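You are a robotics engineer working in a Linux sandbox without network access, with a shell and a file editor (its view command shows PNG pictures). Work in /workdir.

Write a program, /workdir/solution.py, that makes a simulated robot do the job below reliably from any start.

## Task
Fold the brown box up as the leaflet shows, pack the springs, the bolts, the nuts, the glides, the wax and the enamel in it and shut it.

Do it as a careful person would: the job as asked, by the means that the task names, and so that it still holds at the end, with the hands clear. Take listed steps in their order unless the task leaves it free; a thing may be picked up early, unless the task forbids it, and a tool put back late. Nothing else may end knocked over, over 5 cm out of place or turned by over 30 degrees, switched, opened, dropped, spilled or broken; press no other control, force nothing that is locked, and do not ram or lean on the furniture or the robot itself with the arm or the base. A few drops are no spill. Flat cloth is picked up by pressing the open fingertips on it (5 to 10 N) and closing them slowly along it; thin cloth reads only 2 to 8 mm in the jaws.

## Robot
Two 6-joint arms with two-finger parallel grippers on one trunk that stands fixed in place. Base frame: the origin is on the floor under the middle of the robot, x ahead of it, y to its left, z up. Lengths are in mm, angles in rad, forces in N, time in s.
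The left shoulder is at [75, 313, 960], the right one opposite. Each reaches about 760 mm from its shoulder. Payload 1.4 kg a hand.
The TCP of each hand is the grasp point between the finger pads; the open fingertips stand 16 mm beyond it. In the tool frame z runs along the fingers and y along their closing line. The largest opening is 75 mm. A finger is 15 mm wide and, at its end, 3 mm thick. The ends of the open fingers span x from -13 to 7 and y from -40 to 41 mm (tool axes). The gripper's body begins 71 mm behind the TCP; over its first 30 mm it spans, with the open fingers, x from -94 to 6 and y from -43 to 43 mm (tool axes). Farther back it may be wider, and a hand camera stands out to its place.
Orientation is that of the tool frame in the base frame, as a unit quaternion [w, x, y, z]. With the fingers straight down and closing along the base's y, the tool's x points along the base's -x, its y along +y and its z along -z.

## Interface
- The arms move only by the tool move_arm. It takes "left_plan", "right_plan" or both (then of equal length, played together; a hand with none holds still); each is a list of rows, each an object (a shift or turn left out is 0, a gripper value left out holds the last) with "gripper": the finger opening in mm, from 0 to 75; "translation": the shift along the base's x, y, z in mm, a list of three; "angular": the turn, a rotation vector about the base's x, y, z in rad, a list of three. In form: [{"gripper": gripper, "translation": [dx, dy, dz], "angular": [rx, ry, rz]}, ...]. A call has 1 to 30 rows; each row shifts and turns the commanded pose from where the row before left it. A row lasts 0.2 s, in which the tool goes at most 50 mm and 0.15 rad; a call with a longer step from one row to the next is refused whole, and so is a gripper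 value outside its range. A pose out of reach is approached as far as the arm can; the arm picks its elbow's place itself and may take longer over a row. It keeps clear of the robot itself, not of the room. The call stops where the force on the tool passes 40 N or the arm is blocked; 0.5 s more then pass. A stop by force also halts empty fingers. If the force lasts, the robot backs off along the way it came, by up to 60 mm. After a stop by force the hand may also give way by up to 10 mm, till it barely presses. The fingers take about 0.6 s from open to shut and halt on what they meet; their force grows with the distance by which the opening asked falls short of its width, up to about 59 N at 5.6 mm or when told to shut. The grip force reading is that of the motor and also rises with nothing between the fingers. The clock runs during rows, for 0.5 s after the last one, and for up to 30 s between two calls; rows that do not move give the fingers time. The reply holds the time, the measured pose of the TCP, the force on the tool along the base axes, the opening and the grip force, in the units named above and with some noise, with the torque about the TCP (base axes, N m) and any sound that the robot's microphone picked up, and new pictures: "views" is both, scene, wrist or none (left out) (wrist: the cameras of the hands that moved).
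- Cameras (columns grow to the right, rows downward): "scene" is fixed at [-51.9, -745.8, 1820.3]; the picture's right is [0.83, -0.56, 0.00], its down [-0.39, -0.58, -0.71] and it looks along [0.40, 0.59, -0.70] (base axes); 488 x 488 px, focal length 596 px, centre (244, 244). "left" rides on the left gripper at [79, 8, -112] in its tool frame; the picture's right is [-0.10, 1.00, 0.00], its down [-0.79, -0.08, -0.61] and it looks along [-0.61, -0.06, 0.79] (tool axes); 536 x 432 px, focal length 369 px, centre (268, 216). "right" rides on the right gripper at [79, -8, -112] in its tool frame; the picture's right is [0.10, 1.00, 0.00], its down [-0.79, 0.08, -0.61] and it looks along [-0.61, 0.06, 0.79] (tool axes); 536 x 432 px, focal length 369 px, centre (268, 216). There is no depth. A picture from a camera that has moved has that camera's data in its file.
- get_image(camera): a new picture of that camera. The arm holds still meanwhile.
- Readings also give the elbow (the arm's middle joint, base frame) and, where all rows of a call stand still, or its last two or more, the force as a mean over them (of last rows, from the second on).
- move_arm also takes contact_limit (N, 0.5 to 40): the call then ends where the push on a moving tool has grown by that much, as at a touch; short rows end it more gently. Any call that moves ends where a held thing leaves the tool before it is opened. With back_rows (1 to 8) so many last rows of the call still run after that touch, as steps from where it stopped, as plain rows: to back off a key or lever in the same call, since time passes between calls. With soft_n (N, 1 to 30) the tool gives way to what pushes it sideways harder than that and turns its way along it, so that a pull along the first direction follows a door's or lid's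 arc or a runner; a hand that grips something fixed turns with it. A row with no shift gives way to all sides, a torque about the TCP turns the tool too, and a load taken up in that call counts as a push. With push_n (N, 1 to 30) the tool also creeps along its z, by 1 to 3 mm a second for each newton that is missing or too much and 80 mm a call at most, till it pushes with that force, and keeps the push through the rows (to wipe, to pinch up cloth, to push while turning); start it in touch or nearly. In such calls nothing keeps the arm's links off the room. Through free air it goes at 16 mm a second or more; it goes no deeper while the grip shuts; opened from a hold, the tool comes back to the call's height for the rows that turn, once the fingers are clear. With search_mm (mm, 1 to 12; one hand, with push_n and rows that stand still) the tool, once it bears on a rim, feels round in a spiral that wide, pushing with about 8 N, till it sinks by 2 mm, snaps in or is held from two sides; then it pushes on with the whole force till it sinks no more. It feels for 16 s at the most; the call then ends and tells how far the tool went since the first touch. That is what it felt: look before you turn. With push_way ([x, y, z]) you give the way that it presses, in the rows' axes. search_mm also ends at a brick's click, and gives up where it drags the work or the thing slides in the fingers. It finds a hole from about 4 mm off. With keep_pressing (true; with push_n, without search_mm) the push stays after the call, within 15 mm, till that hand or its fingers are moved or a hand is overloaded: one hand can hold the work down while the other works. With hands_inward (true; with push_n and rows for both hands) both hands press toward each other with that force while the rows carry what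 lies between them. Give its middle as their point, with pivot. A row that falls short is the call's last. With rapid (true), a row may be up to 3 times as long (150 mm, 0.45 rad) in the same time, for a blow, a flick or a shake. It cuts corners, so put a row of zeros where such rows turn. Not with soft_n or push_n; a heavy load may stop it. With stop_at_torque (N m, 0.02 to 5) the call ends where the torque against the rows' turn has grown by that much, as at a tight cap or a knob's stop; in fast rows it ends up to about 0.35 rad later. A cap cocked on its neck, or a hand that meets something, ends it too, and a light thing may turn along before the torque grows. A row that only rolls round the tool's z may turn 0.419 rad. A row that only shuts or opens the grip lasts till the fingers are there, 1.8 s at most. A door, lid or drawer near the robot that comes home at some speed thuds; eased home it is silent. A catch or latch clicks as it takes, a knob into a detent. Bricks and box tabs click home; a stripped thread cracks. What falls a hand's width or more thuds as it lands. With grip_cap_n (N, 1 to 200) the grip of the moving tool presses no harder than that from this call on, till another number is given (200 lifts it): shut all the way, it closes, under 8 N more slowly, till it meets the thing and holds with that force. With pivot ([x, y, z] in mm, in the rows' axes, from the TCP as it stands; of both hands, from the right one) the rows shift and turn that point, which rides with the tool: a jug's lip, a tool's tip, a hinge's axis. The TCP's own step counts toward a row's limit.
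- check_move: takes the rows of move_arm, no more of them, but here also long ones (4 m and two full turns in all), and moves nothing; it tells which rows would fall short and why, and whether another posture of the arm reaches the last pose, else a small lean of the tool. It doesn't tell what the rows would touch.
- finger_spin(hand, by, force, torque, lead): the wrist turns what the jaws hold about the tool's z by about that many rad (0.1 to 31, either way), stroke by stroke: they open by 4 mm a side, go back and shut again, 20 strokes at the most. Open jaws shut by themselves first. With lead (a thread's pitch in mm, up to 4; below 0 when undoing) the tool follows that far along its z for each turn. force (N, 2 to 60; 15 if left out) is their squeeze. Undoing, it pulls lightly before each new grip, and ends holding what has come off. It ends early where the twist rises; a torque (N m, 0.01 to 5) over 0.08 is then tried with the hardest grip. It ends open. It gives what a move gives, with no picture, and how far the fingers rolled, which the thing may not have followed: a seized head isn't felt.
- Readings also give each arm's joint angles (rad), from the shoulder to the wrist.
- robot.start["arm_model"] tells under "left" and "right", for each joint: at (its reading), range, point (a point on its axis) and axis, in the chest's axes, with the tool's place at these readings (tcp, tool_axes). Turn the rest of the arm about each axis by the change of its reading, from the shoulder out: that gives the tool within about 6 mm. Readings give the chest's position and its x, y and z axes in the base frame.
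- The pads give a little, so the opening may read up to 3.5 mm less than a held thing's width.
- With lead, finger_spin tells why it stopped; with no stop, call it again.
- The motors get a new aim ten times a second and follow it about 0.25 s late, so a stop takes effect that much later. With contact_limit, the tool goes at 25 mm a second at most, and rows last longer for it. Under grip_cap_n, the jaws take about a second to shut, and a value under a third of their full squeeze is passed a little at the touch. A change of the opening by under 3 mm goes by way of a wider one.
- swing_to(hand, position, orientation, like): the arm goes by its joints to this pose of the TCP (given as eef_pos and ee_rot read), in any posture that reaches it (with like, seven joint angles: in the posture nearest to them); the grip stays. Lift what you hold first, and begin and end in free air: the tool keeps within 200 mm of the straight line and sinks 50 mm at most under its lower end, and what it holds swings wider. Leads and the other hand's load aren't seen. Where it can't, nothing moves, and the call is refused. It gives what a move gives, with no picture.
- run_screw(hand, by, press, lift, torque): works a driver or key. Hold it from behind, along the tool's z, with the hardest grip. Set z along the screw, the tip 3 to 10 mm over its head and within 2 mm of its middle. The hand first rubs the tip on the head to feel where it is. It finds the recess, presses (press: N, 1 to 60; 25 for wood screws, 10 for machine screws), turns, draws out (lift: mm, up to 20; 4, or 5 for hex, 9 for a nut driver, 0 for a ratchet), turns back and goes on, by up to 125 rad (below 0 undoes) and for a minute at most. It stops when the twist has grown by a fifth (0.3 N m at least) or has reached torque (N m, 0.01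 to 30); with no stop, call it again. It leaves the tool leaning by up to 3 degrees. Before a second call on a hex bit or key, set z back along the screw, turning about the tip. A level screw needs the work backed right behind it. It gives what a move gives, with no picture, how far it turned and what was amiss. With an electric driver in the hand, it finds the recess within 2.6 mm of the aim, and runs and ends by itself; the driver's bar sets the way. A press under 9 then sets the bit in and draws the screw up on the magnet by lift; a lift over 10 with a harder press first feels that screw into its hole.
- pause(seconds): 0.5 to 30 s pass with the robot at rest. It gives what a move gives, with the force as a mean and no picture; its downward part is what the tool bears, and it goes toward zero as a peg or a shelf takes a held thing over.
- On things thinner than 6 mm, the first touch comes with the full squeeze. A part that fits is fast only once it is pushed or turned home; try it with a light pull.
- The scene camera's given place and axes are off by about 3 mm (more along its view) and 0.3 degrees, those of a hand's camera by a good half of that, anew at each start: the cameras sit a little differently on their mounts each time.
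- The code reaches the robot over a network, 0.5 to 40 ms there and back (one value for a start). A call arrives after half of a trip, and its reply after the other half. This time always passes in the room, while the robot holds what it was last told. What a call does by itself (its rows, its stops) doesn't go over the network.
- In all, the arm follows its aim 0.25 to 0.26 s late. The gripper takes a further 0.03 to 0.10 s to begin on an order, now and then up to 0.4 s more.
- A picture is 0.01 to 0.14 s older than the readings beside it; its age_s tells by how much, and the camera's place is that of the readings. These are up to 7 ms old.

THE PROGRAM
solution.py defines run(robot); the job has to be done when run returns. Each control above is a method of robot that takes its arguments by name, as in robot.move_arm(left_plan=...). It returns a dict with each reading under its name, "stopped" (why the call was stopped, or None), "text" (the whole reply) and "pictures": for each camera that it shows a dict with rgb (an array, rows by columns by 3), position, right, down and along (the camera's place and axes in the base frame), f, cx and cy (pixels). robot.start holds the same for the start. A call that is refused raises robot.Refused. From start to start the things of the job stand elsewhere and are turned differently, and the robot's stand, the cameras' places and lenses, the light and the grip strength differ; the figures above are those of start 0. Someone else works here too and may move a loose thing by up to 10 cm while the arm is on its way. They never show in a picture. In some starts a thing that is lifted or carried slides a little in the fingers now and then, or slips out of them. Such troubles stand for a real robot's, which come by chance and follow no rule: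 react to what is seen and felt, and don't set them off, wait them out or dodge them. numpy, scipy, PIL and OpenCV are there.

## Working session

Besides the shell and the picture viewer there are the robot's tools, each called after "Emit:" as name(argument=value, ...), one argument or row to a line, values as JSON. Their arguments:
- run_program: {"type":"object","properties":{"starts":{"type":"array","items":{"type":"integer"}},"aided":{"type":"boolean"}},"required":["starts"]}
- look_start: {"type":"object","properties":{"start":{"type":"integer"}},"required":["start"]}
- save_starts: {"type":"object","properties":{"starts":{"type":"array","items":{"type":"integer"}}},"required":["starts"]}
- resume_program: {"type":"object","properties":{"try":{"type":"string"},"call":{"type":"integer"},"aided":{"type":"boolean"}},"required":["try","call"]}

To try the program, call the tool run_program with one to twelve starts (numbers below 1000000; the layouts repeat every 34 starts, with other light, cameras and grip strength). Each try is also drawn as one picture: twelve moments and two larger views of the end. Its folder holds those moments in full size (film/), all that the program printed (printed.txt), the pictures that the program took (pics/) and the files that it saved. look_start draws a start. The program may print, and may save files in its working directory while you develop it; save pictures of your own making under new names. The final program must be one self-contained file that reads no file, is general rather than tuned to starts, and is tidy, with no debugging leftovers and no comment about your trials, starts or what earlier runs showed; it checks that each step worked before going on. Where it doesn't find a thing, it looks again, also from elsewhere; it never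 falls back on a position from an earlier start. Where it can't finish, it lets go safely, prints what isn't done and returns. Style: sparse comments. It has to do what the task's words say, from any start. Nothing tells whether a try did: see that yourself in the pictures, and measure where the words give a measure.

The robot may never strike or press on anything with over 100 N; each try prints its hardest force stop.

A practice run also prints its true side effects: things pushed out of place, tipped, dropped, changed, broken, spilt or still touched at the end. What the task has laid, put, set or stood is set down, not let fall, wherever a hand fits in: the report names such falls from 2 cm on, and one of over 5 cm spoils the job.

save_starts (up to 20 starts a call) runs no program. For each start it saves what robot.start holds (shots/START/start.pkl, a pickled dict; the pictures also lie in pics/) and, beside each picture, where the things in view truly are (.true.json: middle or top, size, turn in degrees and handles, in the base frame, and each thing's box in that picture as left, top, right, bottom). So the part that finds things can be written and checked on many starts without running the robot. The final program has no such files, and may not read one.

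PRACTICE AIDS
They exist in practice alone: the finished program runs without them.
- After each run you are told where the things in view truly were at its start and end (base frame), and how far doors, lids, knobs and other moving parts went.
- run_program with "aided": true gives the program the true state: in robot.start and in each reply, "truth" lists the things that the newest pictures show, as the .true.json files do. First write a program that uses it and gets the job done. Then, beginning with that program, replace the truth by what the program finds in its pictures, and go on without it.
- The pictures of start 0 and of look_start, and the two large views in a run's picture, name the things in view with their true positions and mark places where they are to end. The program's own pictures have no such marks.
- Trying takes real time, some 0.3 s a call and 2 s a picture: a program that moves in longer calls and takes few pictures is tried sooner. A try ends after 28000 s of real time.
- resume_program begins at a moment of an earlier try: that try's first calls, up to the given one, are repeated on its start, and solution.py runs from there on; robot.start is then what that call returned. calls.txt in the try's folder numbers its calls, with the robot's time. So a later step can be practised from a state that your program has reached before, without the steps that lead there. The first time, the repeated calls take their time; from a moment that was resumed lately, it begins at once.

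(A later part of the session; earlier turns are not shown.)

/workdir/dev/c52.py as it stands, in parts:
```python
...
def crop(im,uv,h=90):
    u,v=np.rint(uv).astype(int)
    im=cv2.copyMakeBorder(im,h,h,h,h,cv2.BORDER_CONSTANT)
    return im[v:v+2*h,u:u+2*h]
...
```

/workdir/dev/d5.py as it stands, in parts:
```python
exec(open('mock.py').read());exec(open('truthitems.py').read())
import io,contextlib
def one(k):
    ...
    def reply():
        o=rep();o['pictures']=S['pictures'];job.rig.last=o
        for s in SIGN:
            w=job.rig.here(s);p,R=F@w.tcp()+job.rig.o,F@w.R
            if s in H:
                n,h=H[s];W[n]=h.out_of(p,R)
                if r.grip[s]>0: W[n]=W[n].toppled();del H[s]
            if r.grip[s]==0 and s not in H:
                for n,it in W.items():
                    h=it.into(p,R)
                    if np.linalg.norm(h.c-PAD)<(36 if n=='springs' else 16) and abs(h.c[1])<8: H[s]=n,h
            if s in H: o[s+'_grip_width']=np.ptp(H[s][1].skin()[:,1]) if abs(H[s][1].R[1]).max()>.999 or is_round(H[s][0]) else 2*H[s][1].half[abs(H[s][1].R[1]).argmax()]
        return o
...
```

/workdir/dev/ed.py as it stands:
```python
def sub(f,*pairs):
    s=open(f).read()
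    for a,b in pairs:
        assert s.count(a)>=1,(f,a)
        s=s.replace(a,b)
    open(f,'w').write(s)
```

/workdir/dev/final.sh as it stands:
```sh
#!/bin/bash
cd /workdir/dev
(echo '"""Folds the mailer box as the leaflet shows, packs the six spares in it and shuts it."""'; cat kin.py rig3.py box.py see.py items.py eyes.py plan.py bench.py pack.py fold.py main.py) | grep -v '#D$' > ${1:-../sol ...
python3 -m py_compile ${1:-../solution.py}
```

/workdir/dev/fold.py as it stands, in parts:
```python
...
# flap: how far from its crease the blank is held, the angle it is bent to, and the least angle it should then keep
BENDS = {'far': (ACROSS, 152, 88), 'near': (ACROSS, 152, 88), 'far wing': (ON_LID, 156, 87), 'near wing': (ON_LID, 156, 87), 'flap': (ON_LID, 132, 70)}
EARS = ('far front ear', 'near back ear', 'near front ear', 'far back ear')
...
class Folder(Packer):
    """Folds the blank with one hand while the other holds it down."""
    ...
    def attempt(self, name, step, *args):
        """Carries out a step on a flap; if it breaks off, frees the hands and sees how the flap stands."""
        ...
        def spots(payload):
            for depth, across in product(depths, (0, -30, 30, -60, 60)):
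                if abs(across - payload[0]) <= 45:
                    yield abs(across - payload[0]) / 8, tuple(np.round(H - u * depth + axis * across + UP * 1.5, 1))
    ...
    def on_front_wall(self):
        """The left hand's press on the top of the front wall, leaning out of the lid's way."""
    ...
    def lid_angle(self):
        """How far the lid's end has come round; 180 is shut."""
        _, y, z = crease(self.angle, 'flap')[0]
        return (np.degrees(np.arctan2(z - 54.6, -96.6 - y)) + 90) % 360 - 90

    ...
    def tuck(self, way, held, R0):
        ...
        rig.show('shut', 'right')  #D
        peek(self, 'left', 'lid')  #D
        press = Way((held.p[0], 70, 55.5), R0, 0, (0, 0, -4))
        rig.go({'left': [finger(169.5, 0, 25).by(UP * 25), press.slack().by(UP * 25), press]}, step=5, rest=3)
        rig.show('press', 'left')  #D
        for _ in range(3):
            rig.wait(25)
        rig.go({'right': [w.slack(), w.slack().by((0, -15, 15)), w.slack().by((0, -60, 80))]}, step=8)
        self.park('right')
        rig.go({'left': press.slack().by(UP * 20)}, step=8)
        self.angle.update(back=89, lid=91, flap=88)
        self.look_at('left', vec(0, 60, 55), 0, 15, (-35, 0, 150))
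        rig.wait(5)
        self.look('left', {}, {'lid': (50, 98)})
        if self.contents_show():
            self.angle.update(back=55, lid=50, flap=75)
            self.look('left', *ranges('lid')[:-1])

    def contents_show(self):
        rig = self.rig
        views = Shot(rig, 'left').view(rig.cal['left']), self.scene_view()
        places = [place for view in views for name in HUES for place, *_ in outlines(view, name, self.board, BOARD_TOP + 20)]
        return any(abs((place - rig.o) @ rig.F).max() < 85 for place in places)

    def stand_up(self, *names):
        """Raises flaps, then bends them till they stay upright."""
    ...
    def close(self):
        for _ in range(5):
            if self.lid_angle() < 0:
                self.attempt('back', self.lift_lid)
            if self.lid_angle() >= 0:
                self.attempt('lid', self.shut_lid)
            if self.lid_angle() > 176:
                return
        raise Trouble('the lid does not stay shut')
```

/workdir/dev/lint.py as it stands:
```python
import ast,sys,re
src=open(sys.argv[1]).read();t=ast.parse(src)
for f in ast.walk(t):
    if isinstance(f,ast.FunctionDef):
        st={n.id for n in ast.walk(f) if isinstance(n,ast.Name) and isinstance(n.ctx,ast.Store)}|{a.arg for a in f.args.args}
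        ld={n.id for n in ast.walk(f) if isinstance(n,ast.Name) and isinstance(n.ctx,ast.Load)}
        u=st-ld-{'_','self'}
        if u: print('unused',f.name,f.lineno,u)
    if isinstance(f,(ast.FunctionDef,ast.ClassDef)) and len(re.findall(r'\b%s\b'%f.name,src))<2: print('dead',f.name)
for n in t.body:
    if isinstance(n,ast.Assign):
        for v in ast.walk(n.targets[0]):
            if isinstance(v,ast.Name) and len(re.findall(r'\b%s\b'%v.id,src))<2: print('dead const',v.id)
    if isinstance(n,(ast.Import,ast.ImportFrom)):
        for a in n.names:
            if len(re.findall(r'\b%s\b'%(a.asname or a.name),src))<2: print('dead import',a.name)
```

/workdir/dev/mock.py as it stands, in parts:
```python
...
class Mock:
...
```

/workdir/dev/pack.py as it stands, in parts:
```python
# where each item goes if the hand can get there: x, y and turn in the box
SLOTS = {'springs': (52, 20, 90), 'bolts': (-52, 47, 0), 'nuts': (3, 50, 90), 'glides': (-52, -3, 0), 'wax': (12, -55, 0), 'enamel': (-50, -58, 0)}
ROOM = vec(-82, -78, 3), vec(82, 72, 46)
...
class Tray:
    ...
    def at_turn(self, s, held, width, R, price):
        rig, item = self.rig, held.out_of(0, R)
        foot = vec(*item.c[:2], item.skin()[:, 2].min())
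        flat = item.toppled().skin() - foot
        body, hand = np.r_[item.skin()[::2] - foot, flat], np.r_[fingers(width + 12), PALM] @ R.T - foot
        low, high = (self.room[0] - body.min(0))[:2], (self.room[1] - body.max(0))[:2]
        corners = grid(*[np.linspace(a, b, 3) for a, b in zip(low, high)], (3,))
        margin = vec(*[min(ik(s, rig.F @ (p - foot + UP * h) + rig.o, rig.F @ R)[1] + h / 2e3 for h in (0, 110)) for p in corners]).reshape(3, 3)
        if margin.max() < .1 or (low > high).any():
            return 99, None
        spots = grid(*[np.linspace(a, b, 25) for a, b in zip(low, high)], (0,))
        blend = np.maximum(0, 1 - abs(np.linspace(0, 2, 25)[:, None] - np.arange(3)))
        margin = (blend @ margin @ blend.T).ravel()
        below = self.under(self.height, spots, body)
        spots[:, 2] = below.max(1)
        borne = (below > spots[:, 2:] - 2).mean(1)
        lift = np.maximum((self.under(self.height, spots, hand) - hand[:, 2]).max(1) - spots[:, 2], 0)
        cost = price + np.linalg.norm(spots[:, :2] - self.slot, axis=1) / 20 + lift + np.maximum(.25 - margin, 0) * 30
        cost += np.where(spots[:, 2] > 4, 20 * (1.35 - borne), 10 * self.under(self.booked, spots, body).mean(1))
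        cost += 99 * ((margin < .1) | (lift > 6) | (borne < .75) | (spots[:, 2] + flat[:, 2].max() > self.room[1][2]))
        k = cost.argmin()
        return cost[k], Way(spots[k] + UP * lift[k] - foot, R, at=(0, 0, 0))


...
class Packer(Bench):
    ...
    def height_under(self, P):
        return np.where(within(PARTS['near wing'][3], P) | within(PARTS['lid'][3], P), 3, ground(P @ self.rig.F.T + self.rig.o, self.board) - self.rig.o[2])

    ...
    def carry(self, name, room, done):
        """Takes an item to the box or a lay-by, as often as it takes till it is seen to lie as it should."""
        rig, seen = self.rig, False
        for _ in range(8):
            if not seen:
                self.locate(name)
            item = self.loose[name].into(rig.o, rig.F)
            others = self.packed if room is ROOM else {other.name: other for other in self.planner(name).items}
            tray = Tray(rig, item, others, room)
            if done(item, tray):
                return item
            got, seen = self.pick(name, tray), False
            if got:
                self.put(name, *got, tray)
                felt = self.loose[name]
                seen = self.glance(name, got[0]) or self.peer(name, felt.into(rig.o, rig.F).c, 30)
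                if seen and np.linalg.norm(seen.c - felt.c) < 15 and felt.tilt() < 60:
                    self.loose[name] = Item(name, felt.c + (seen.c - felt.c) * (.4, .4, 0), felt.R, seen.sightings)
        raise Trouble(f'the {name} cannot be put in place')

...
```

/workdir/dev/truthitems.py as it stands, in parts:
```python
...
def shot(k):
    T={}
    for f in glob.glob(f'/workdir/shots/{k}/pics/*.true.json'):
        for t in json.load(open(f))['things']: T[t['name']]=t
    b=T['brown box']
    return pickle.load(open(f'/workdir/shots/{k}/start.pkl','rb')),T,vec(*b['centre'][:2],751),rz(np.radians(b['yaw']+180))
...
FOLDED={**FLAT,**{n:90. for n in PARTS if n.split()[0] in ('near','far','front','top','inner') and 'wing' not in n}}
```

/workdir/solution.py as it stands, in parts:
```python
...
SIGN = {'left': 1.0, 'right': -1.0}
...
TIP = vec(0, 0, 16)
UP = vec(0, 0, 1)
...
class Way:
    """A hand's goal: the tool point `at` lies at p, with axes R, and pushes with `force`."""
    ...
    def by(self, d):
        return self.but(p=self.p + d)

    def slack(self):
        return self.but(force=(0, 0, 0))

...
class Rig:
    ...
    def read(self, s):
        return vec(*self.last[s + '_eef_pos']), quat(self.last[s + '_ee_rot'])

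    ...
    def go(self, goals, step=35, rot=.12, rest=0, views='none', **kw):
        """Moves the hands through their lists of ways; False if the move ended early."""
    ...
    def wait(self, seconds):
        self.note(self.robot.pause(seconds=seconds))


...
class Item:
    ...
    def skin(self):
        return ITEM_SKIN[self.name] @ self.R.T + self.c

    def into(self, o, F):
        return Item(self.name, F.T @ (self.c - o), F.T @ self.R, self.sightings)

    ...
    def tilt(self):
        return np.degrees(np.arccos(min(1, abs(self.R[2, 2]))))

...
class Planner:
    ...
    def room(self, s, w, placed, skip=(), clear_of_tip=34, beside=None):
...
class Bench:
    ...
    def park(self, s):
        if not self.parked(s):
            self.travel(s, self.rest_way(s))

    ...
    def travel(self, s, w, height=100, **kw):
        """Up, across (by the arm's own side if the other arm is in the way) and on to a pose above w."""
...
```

View /tmp/m.png

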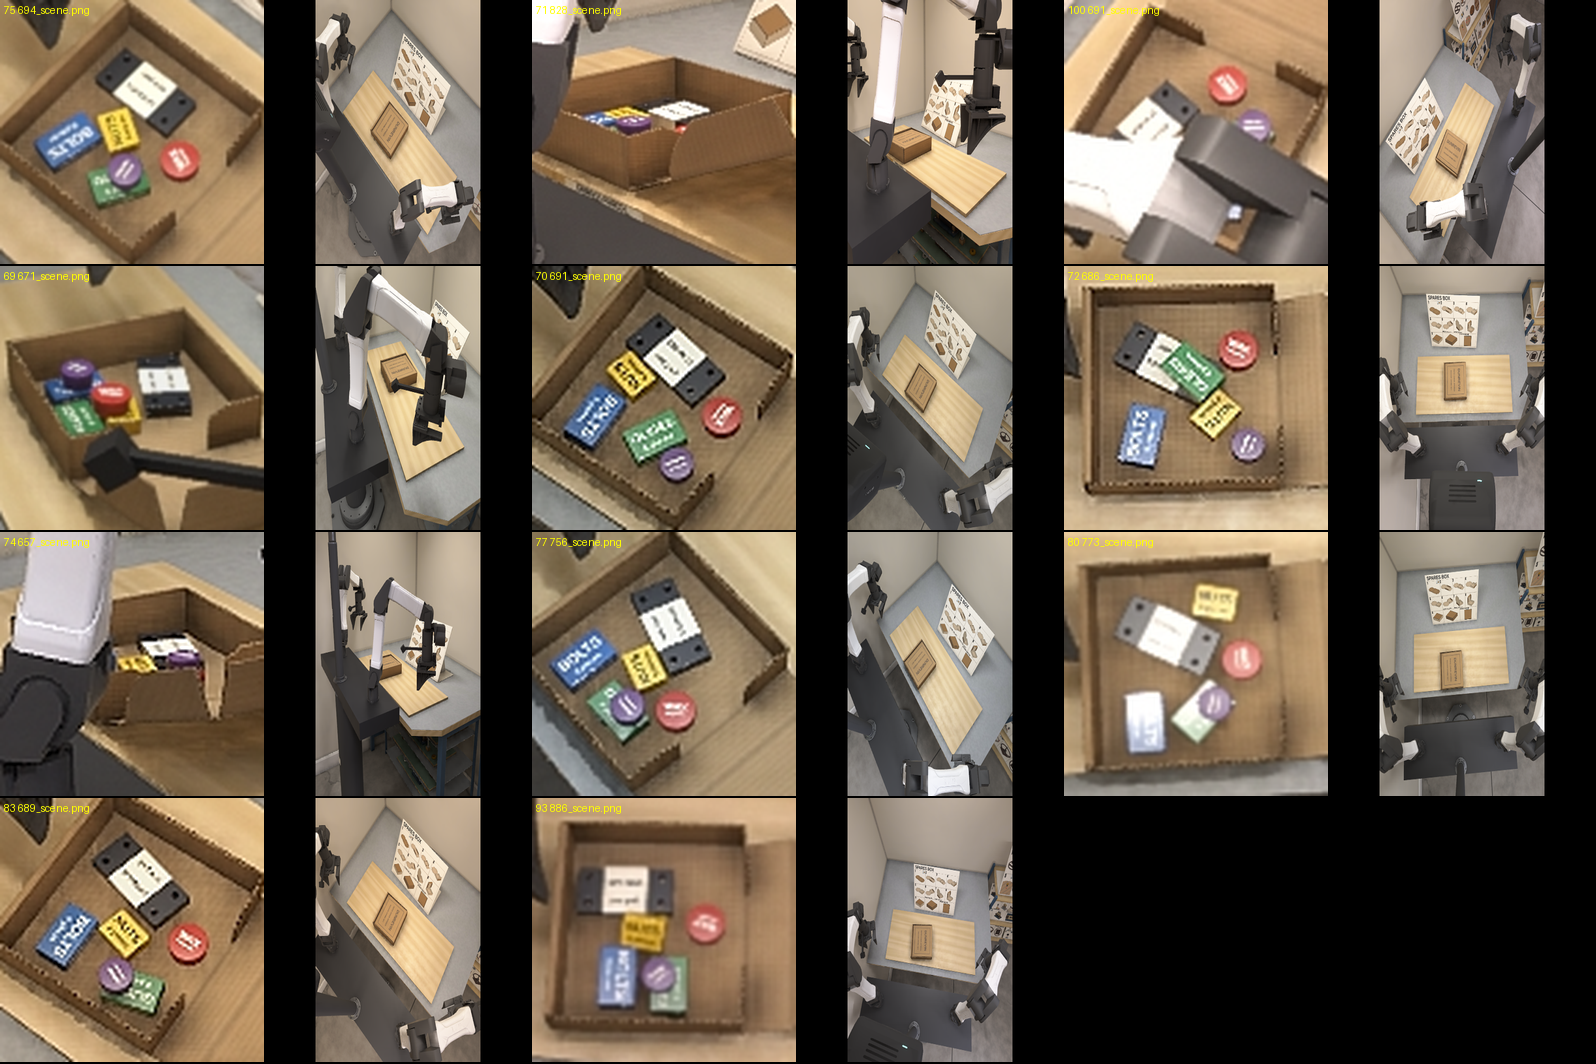

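View /workdir/runs/063_start78/film.png

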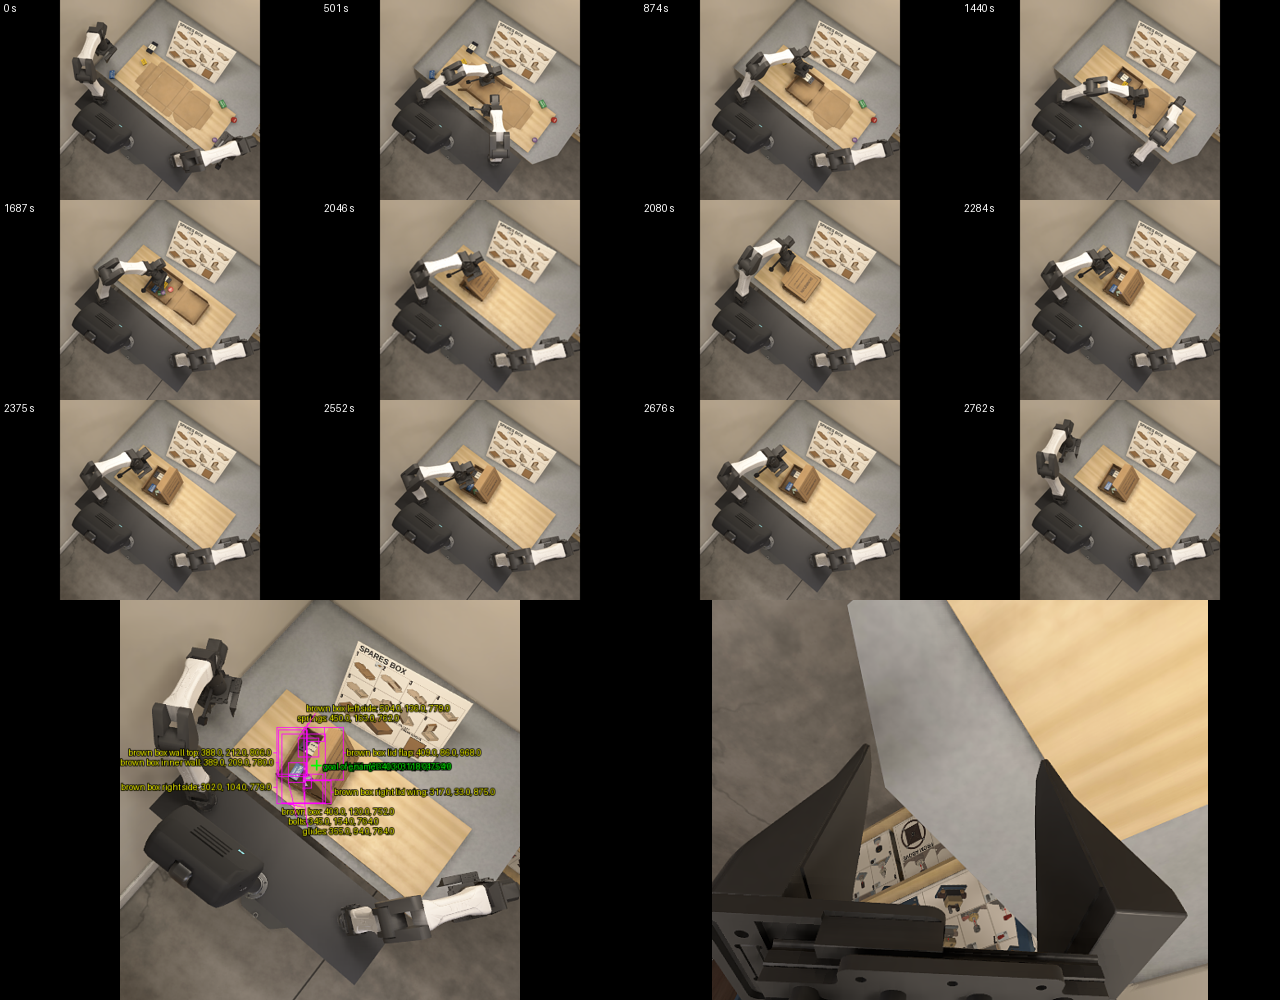

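```bash
cd /workdir; python3 - <<'E'
from PIL import Image, ImageDraw
import os
L=[f'runs/063_start78/pics/{n}.png' for n in '754_scene 754_left 766_left 766_right 770_left 770_scene 784_left 790_left 790_scene'.split()]
for k in (71,100,74):
    D=f'runs/063_start{k}/pics/';fs=sorted([f for f in os.listdir(D) if f.endswith('scene.png')],key=lambda f:int(f.split('_')[0]))
    L.append(D+fs[-4].replace('scene','left'))
W=Image.new('RGB',(536*4,432*3))
for i,n in enumerate(L):
    im=Image.open(n).convert('RGB')
    if 'scene' in n: im=im.crop((130,120,380,320)).resize((536,432),Image.LANCZOS)
    ImageDraw.Draw(im).text((4,4),n,fill=(255,255,0)); W.paste(im,(536*(i%4),432*(i//4)))
W.resize((1608,972)).save('/tmp/m.png')
E
for k in 75 71 100 69 70 72 74 77 78 80 83 93; do echo $k $(stat -c %y runs/063_start$k/pics/000_scene.png | cut -c12-19) $(stat -c %y runs/063_start$k/film.png | cut -c12-19); done; sed -n '/def attempt/,/^$/p' dev/fold.py
```

```text
75 00:00:00 00:00:00
71 00:00:00 00:00:00
100 00:00:00 00:00:00
69 00:00:00 00:00:00
70 00:00:00 00:00:00
72 00:00:00 00:00:00
74 00:00:00 00:00:00
77 00:00:00 00:00:00
78 00:00:00 00:00:00
80 00:00:00 00:00:00
83 00:00:00 00:00:00
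93 00:00:00 00:00:00
    def attempt(self, name, step, *args):
        """Carries out a step on a flap; if it breaks off, frees the hands and sees how the flap stands."""
        try:
            step(*args)
        except Trouble as why:
            print(f'{name}: {why}')
            self.withdraw()
            self.inspect(name)
```

View /tmp/m.png

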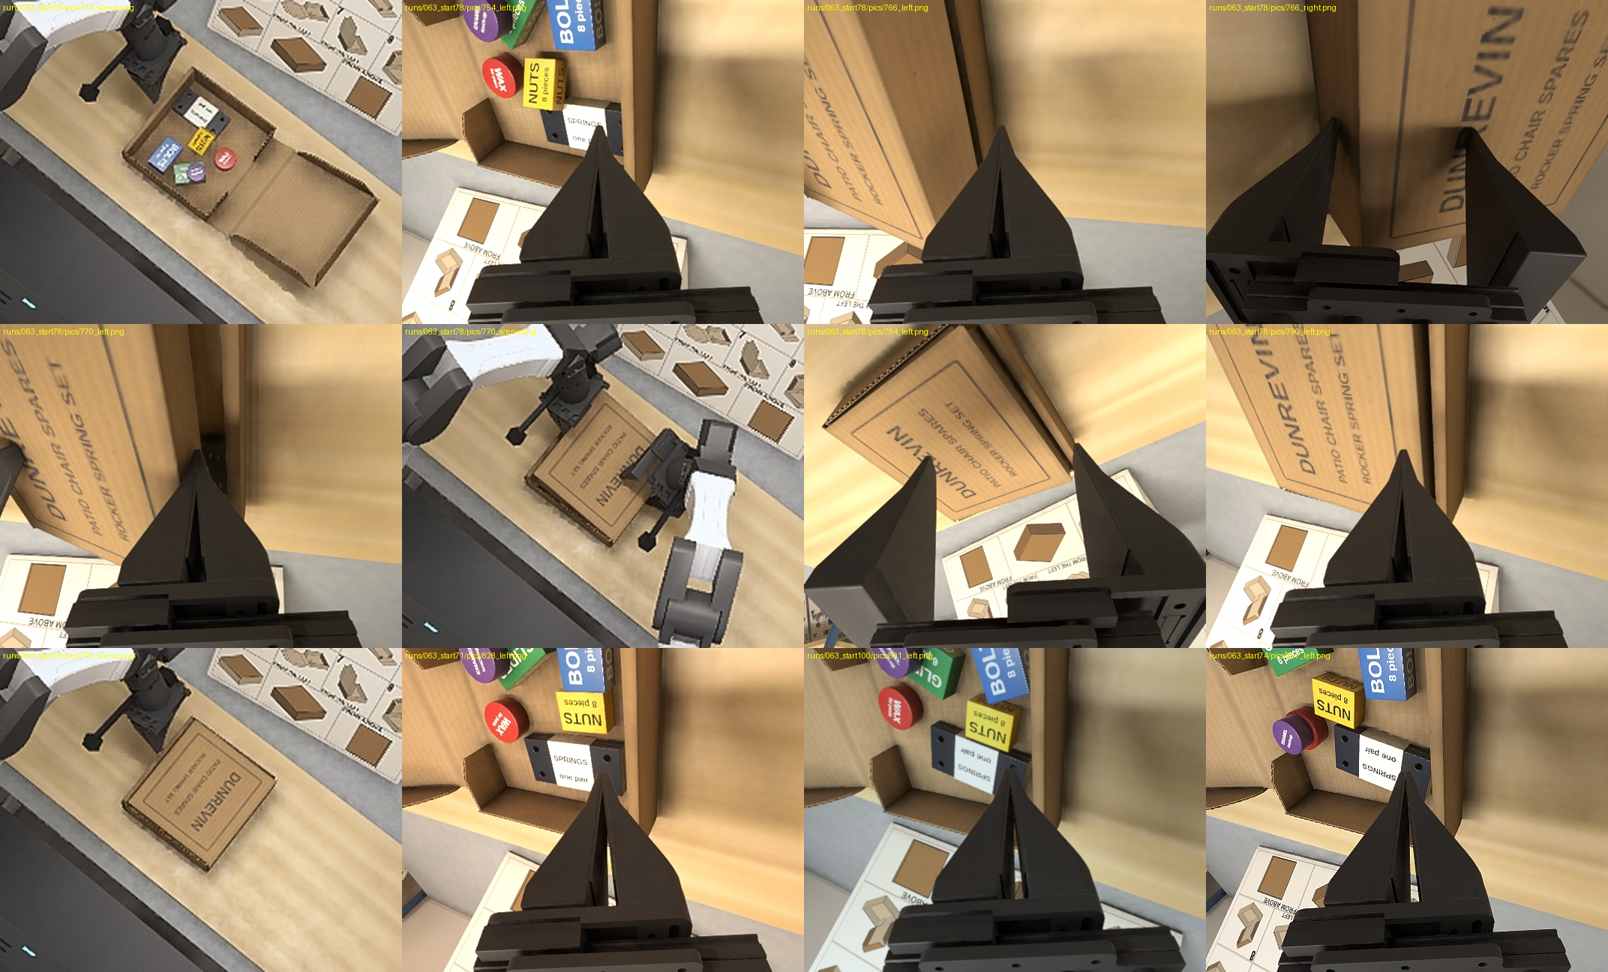

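```bash
cd /workdir/dev; export OMP_NUM_THREADS=1 OPENBLAS_NUM_THREADS=1; sed -n '/def on_front_wall/,/^$/p' fold.py; python3 - <<'E'
from ed import sub
sub('pack.py',("'springs': (52, 20, 90), 'bolts': (-52, 47, 0), 'nuts': (3, 50, 90), 'glides': (-52, -3, 0), 'wax': (12, -55, 0)","'springs': (52, 12, 90), 'bolts': (-52, 44, 0), 'nuts': (3, 41, 90), 'glides': (-52, -5, 0), 'wax': (6, -55, 0)"),
("        cost += 99 * ((margin < .1)","        # the lid's flap comes down along the front wall\n        cost += np.maximum(spots[:, 1] + flat[:, 1].max() + 10 - self.room[1][1], 0) / 6\n        cost += 99 * ((margin < .1)"),
("                if seen and np.linalg.norm(seen.c - felt.c) < 15 and felt.tilt() < 60:\n","                clear_of_flap = seen and seen.into(rig.o, rig.F).skin()[:, 1].max() < room[1][1] + 10\n                if clear_of_flap and np.linalg.norm(seen.c - felt.c) < 15 and felt.tilt() < 60:\n"))
sub('fold.py',("""        self.park('right')
        rig.go({'left': press.slack().by(UP * 20)}, step=8)
""","""        self.park('right')
        self.release_lid(press)

    def press_lid(self):
        \"\"\"Presses on a lid that stands ajar with its flap already in.\"\"\"
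        held, R0, _ = self.on_front_wall()
        press = Way((held.p[0], 70, 55.5), R0, 0, (0, 0, -6))
        self.travel('left', press)
        self.rig.go({'left': press}, step=5, rest=3)
        self.rig.wait(30)
        self.release_lid(press)

    def release_lid(self, press):
        \"\"\"Takes the finger off the lid and sees whether it stays down.\"\"\"
        rig = self.rig
        rig.go({'left': press.slack().by(UP * 20)}, step=8)
"""),
("""            if self.lid_angle() >= 0:
                self.attempt('lid', self.shut_lid)
            if self.lid_angle() > 176:
                return
""","""            ajar = self.lid_angle() > 169
            if self.lid_angle() >= 0:
                self.attempt('lid', self.press_lid if ajar else self.shut_lid)
            if self.lid_angle() > 176:
                return
            if ajar:
                break
"""))
E
./b.sh; cat d6.py | head -40; cat > g6.py <<'E'
exec(open('mock.py').read());exec(open('truthitems.py').read())
for k in (10,32):
    S,T,O,F=shot(k);r=Mock(S);job=Folder(r);job.board=job.rig.o,job.rig.F=O,F;job.rig.wall=O[1]+525;job.rig.cal={s:np.zeros(18) for s in SIGN}
    rep=r.reply
    def reply(rep=rep): o=rep();o['pictures']=S['pictures'];return o
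    r.reply=reply
    for s in SIGN: job.park(s)
    job.angle={**FOLDED,'back':88,'lid':86,'flap':88,'near wing':90,'far wing':90};Folder.look=lambda *a,**k:None;Folder.contents_show=lambda s:False
    import builtins;peek=lambda *a:None
    n=len(r.trail);print(job.lid_angle());job.close();print('closed',job.lid_angle(),r.n)
    tips=[(p+R@TIP-O)@F for _,s,p,R,g in r.trail[n:] if s=='left'];print(np.array([t for t in tips if t[2]<97]).round())
E
timeout 60 python3 g6.py | tr '\n' ' '; echo; timeout 130 python3 d5.py 10 25 29 32 3 12 9 23 31 17 8 20; ./final.sh; python3 lint.py ../solution.py
```

```text
    def on_front_wall(self):
        """The left hand's press on the top of the front wall, leaning out of the lid's way."""
        def options():
            for place, facing, lean in product((0, -35, 35), (1, -1), (0, -12, 12, -24, 24)):
                R0 = ry(np.radians(lean)) @ aim(-UP, (facing, 0, 0))
                w = Way((place, 95, 56.6), rx(np.radians(-25)) @ R0, 0, (0, -4, -20), (lowest_corner(R0), np.sign(R0[1, 1]) * 3, 16))
                tuck = Way((place, 80, 62), rx(np.radians(-10)) @ R0, 0)
                yield abs(lean) / 6 + abs(place) / 20, 'left', [(w, {}), (tuck, {})], (w, R0)
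        found = self.planner().best(options())
        if not found:
            raise Trouble('no room for the left hand')
        *_, cloud, (w, R0) = found[0]
        return w, R0, cloud

exec(open('mock.py').read());exec(open('truthitems.py').read())
import io,contextlib,traceback
from collections import defaultdict
class Seen: support=defaultdict(lambda:5);share=.8;points=500
def one(k):
    S,T,O,F=shot(k);r=Mock(S);job=Folder(r);job.board=job.rig.o,job.rig.F=O,F;job.rig.wall=O[1]+525
    if k in (23,31):
        job.board={23:(vec(409,92,751),rz(0)),31:(vec(347.5,168,751),rz(np.radians(1)))}[k];job.rig.wall=job.board[0][1]+525
    job.loose={n:true_item(T[n],O,F) for n in ITEMS if n in T}
    shapes=[]
    def look(self,s,*guesses,loaded=False):
        loose=guesses[0] if guesses else {}
        for n in loose:
            if n in EARS and self.angle[n]==0 and len(loose)>1: self.angle[n]=-8
        if 'near' in loose and self.angle['near']>80 and self.angle['far front ear']<50: self.angle['near']=84
        elif 'near' in loose and self.angle['near']>80: self.angle['near']=88
        shapes.append((r.n,self.shape()))
        return Seen
    def carry(self,name,room,done):
        print('!! carry',name,room[0]); self.loose[name]=Item(name,np.mean(room,0)*(1,1,0)+(0,0,12),np.eye(3)).out_of(self.rig.o,self.rig.F)
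    def fill():
        job.draw_near(20)
        for n,(x,y,deg) in SLOTS.items():
            it=Item(n,vec(x,y,0),swivel(UP,deg));job.packed[n]=Item(n,vec(x,y,3+it.half[2]),it.R)
        job.loose.clear()
    Folder.carry=carry
    Folder.look=look;Folder.look_at=lambda *a:None;Folder.seek_box=lambda s,*g:None;Folder.locate=lambda s,n:None;Folder.inspect=lambda s,n:print('!! inspect',n);Folder.contents_show=lambda s:False;Folder.locked=lambda s:getattr(s,'pressed',False)
    if not hasattr(Folder,'pt0'): Folder.pt0=Folder.press_top
    def pt(self,*a):
        try: Folder.pt0(self,*a)
        except Trouble as e: print('!! press_top',e)
        self.pressed=True
    Folder.press_top=pt
    rep=r.reply
    def reply():
        o=rep()
        for s in SIGN:
            o[s+'_grip_width']=max(o[s+'_grip_width'],1.2)
            q=job.rig.aim[s];p,R=fk(s,q)
            if s in job.rig.goal: o.update({s+'_eef_pos':p.tolist(),s+'_ee_rot':np.roll(Rot.from_matrix(R).as_quat(),1).tolist(),s+'_joint angles':np.insert(q,2,0).tolist()})
173.94885171042756 closed 180.00254778030273 7 [[ 4. 69. 95.]  [ 4. 69. 90.]  [ 5. 69. 86.]  [ 5. 69. 81.]  [ 6. 69. 76.]  [ 6. 69. 71.]  [ 7. 69. 67.]  [ 7. 69. 62.]  [ 7. 69. 57.]  [ 8. 69. 53.]  [ 8. 69. 53.]  [ 8. 69. 53.]  [ 8. 69. 53.]  [ 7. 68. 60.]  [ 5. 67. 68.]  [ 4. 66. 76.]  [ 3. 66. 84.]] 173.94885171042756 closed 180.00254778030273 8 [[ 8. 70. 94.]  [ 8. 70. 90.]  [ 8. 70. 85.]  [ 8. 70. 81.]  [ 8. 70. 76.]  [ 8. 70. 71.]  [ 8. 70. 67.]  [ 8. 70. 62.]  [ 8. 70. 58.]  [ 8. 70. 53.]  [ 8. 70. 53.]  [ 8. 70. 53.]  [ 8. 70. 53.]  [ 7. 70. 60.]  [ 6. 69. 68.]  [ 5. 69. 75.]  [ 4. 69. 82.]] 
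10 calls 174 t 297 cpu 11 {'wall': (45, 44), 'leaf': (13, 12), 'stand': (24, 29)}
25 calls 179 t 294 cpu 8 {'wall': (30, 0), 'leaf': (7, 15), 'stand': (7, 160)}
!! slide [-28.   0.   0.] {'springs': array([185., 261.,   6.]), 'bolts': array([-71., 365.,   6.]), 'nuts': array([ -9., 251.,   9.]), 'glides': array([-106., -541.,    5.]), 'wax': array([ -35., -557.,   -2.]), 'enamel': array([-183., -390.,    4.])}
29 calls 187 t 316 cpu 8 {'wall': (25, 21), 'leaf': (83, 115), 'stand': (44, 126)}
!! slide [-48.8   0.    0. ] {'springs': array([-49., 377.,  -3.]), 'bolts': array([-98., 302.,  10.]), 'nuts': array([120., 356.,   7.]), 'glides': array([ 162., -363.,   10.]), 'wax': array([-140., -521.,    6.]), 'enamel': array([  -1., -467.,    9.])}
  nudge springs [-1.4 15.  16.4] [  2.  337.1   0. ] [ -0.7 387.   -8. ] [  0.   0. -57.] [-1.   0.3  0. ]
32 calls 172 t 290 cpu 14 {'wall': (57, 39), 'leaf': (18, 15), 'stand': (35, 145)}
3 calls 208 t 352 cpu 10 {'wall': (31, 77), 'leaf': (85, 45), 'stand': (46, 12)}
!! slide [-64.   -1.1   0. ] {'springs': array([131.4, 320.3,   8. ]), 'bolts': array([-114.7,  382.1,    4. ]), 'nuts': array([ 42.4, 283.9,   0.9]), 'glides': array([-141. , -460.5,   10. ]), 'wax': array([ -57.9, -524.1,    5. ]), 'enamel': array([  24.7, -439.6,    9. ])}
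12 calls 178 t 298 cpu 11 {'wall': (33, 34), 'leaf': (99,), 'stand': (74, 58)}
!! slide [-64.   0.   0.] {'springs': array([-52., 316.,   8.]), 'bolts': array([110., 359.,   7.]), 'nuts': array([-151.,  362.,    6.]), 'glides': array([-102., -443.,   10.]), 'wax': array([  12., -525.,    5.]), 'enamel': array([ -93., -524.,    5.])}
9 calls 241 t 407 cpu 11 {'wall': (38, 0), 'leaf': (76, 77), 'stand': (61, 42)}
!! slide [-64.   0.   0.] {'springs': array([138., 288.,   8.]), 'bolts': array([ 12.2, 286.9,   2.6]), 'nuts': array([-18., 348.,   9.]), 'glides': array([ 109., -504.,   10.]), 'wax': array([ -35., -418.,    9.]), 'enamel': array([  -0.6, -251.8,    4.6])}
23 calls 175 t 289 cpu 6 {'wall': (47, 2), 'leaf': (14, 15), 'stand': (19, 159)}
31 calls 173 t 302 cpu 15 {'wall': (36, 37), 'leaf': (21, 15), 'stand': (5, 161)}
!! slide [35.6 -5.6  0. ] {'springs': array([192.5, 263.1,   8. ]), 'bolts': array([166.6, 361.4,   5. ]), 'nuts': array([ 13.2, 262.2,   9. ]), 'glides': array([  66.9, -530. ,    7. ]), 'wax': array([ -47.2, -553.4,   -2. ]), 'enamel': array([-168.4, -526.1,   -2. ])}
17 calls 174 t 296 cpu 11 {'wall': (3, 73), 'leaf': (-2, 14), 'stand': (25, 88)}
8 calls 175 t 286 cpu 7 {'wall': (30, 0), 'leaf': (67, 15), 'stand': (22, 129)}
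20 calls 175 t 296 cpu 8 {'wall': (29, 77), 'leaf': (7, 44), 'stand': (21, 121)}

dead run
```

```bash
cd /workdir; python3 - <<'E'
import os,glob,time,collections
t=sorted(os.stat(f).st_mtime for f in glob.glob('/tmp/bash_jobs.*/*/pid'))
print([(time.strftime('%H:%M',time.gmtime(a)),round((b-a)/60)) for a,b in zip(t,t[1:]) if b-a>480][-18:])
print(sorted(collections.Counter(d[:3] for d in os.listdir('runs')).items())[-18:])
E
cp solution.py dev/old/final064.py; grep -c -E "#D|peek\(|report" solution.py
```

```text
[]
[('045', 1), ('046', 1), ('047', 1), ('048', 1), ('049', 1), ('050', 1), ('051', 1), ('052', 12), ('053', 12), ('054', 2), ('055', 12), ('056', 12), ('057', 1), ('058', 12), ('060', 12), ('061', 12), ('062', 12), ('063', 12)]
0
```

Emit:
run_program(
  starts=[112,96],
)

```text
start 112: the program ran to its end; ended at 1680 s after 630 calls; force stops 0; side effects: none; picture: runs/064_start112/film.png
truly, at the start (base frame, mm): brown box middle [410.0, 52.0, 752.0], turned -180.0 degrees; springs middle [599.0, 329.0, 756.0], turned -173.0 degrees; brown box inside top [410.0, 50.0, 754.0], turned -180.0 degrees; bolts middle [245.0, 420.0, 756.0], turned -142.0 degrees; nuts middle [469.0, 301.0, 760.0], turned -115.0 degrees; glides middle [576.0, -339.0, 761.0], turned 64.0 degrees; wax middle [535.0, -467.0, 758.0], turned 179.0 degrees; enamel middle [337.0, -443.0, 760.0], turned -54.0 degrees; brown box lid flap middle [410.0, -303.0, 752.0], turned to 0.0 degrees (shut 90.0, open 0.0); brown box inner wall middle [410.0, 234.0, 752.0], turned to 0.0 degrees (shut 90.0, open 0.0); brown box right lid wing middle [292.0, -193.0, 752.0], turned to 0.0 degrees (shut 90.0, open 0.0); brown box right front ear middle [282.0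, 174.0, 752.0], turned to -0.0 degrees (shut 90.0, open 0.0); brown box wall top middle [410.0, 205.0, 752.0], turned to 0.0 degrees (shut 90.0, open 0.0); brown box lid middle [410.0, -189.0, 752.0], turned to 0.0 degrees (shut 90.0, open 0.0); brown box front wall middle [410.0, 175.0, 752.0], turned to -0.0 degrees (shut 90.0, open 0.0); brown box left lid wing middle [528.0, -193.0, 752.0], turned to 0.0 degrees (shut 90.0, open 0.0)
truly, at the end (base frame, mm): brown box wall top middle [408.0, 141.0, 806.0], turned to 89.1 degrees (shut 90.0, open 0.0); brown box front wall middle [408.0, 144.0, 779.0], turned to 89.5 degrees (shut 90.0, open 0.0); brown box inner wall middle [408.0, 137.0, 780.0], turned to 90.1 degrees (shut 90.0, open 0.0); brown box lid flap middle [408.0, 133.0, 777.0], turned to 85.5 degrees (shut 90.0, open 0.0); brown box right side middle [309.0, 45.0, 779.0], turned to 90.6 degrees (shut 90.0, open 0.0); brown box right lid wing middle [314.0, 41.0, 781.0], turned to 92.6 degrees (shut 90.0, open 0.0); brown box lid middle [410.0, 40.0, 802.0], turned to 94.3 degrees (shut 90.0, open 0.0)
truly, parts that move: brown box lid flap turns from 90 (shut) to 0 (open) degrees: 0 at the start, 0 to 138.9 on the way, 85.5 at the end; brown box inner wall turns from 90 (shut) to 0 (open) degrees: 0 at the start, 0 to 110.5 on the way, 90.1 at the end; brown box right lid wing turns from 90 (shut) to 0 (open) degrees: 0 at the start, 0 to 158 on the way, 92.6 at the end; brown box right front ear turns from 90 (shut) to 0 (open) degrees: -0 at the start, -54.2 to 149.2 on the way, 89.6 at the end; brown box wall top turns from 90 (shut) to 0 (open) degrees: 0 at the start, 0 to 98.1 on the way, 89.1 at the end; brown box lid turns from 90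 (shut) to 0 (open) degrees: 0 at the start, -1.6 to 94.3 on the way, 94.3 at the end; brown box front wall turns from 90 (shut) to 0 (open) degrees: -0 at the start, -0 to 90.6 on the way, 89.5 at the end; brown box left lid wing turns from 90 (shut) to 0 (open) degrees: 0 at the start, 0 to 159 on the way, 94.9 at the end

start 96: the program ran to its end; ended at 1978 s after 747 calls; force stops 0; side effects: none; picture: runs/064_start96/film.png
truly, at the start (base frame, mm): brown box middle [456.0, 115.0, 752.0], turned -180.0 degrees; springs middle [621.0, 353.0, 759.0], turned -96.0 degrees; brown box inside top [456.0, 113.0, 754.0], turned -180.0 degrees; bolts middle [298.0, 350.0, 761.0], turned -125.0 degrees; nuts middle [374.0, 361.0, 760.0], turned 78.0 degrees; glides middle [650.0, -277.0, 757.0], turned -29.0 degrees; wax middle [621.0, -347.0, 760.0], turned -108.0 degrees; enamel middle [534.0, -442.0, 749.0], turned 111.0 degrees; brown box right front ear middle [327.0, 236.0, 752.0], turned to -0.0 degrees (shut 90.0, open 0.0); brown box right side middle [328.0, 114.0, 752.0], turned to 0.0 degrees (shut 90.0, open 0.0); brown box front wall middle [455.0, 238.0, 752.0], turned to -0.0 degrees (shut 90.0, open 0.0); brown box wall top middle [454.0, 268.0, 752.0], turned to -0.0 degrees (shut 90.0, open 0.0); brown box inner wall middle [454.0, 297.0, 752.0], turned to 0.0 degrees (shut 90.0, open 0.0); packing board middle [456.0, 33.0, 745.0], turned -90.0 degrees; brown box right back ear middle [329.0, -9.0, 752.0], turned to 0.0 degrees (shut 90.0, open 0.0); brown box back wall middle [457.0, -9.0, 752.0], turned to -0.0 degrees (shut 90.0, open 0.0)
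truly, at the end (base frame, mm): brown box wall top middle [435.0, 233.0, 806.0], turned to 88.7 degrees (shut 90.0, open 0.0); brown box front wall middle [435.0, 236.0, 779.0], turned to 89.5 degrees (shut 90.0, open 0.0); brown box inner wall middle [435.0, 229.0, 780.0], turned to 90.5 degrees (shut 90.0, open 0.0); brown box lid flap middle [435.0, 224.0, 777.0], turned to 85.5 degrees (shut 90.0, open 0.0); brown box right side middle [332.0, 141.0, 779.0], turned to 90.2 degrees (shut 90.0, open 0.0); brown box right lid wing middle [337.0, 136.0, 781.0], turned to 90.8 degrees (shut 90.0, open 0.0); brown box lid middle [434.0, 132.0, 802.0], turned to 94.3 degrees (shut 90.0, open 0.0)
truly, parts that move: brown box right front ear turns from 90 (shut) to 0 (open) degrees: -0 at the start, -46.5 to 151.7 on the way, 89.6 at the end; brown box right side turns from 90 (shut) to 0 (open) degrees: 0 at the start, 0 to 151.3 on the way, 90.2 at the end; brown box front wall turns from 90 (shut) to 0 (open) degrees: -0 at the start, -0 to 90.6 on the way, 89.5 at the end; brown box wall top turns from 90 (shut) to 0 (open) degrees: -0 at the start, -1.6 to 98.6 on the way, 88.7 at the end; brown box inner wall turns from 90 (shut) to 0 (open) degrees: 0 at the start, -1.4 to 110.2 on the way, 90.5 at the end; brown box right back ear turns from 90 (shut) to 0 (open) degrees: 0 at the start, -46.4 to 144.6 on the way, 90 at the end; brown box back wall turns from 90 (shut) to 0 (open) degrees: -0 at the start, -0.1 to 90.5 on the way, 87.8 at the end; brown box lid flap turns from 90 (shut) to 0 (open) degrees: 0 at the start, 0 to 132.2 on the way, 85.5 at the end
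```

```bash
cd /workdir; cmp solution.py dev/old/final064.py && echo tidy-in-place; python3 - <<'E'
from PIL import Image
import os
W=Image.new('RGB',(1200,700))
for i,k in enumerate((112,96)):
    D=f'runs/064_start{k}/pics/';fs=sorted([f for f in os.listdir(D) if f.endswith('scene.png')],key=lambda f:int(f.split('_')[0]))
    for j,n in enumerate((fs[-4].replace('scene','left'),fs[-4],fs[-1])): W.paste(Image.open(D+n).convert('RGB').resize((400,350)),(400*j,350*i))
W.save('/tmp/m.png')
E
```

```text
tidy-in-place
```

View /tmp/m.png

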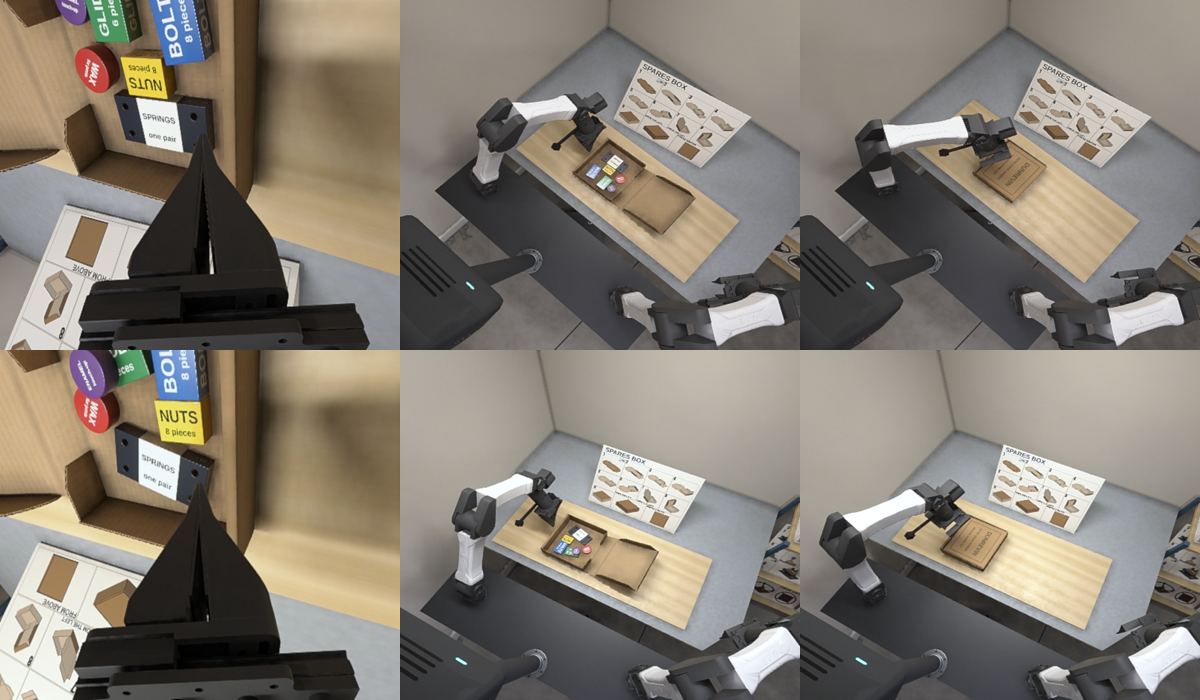

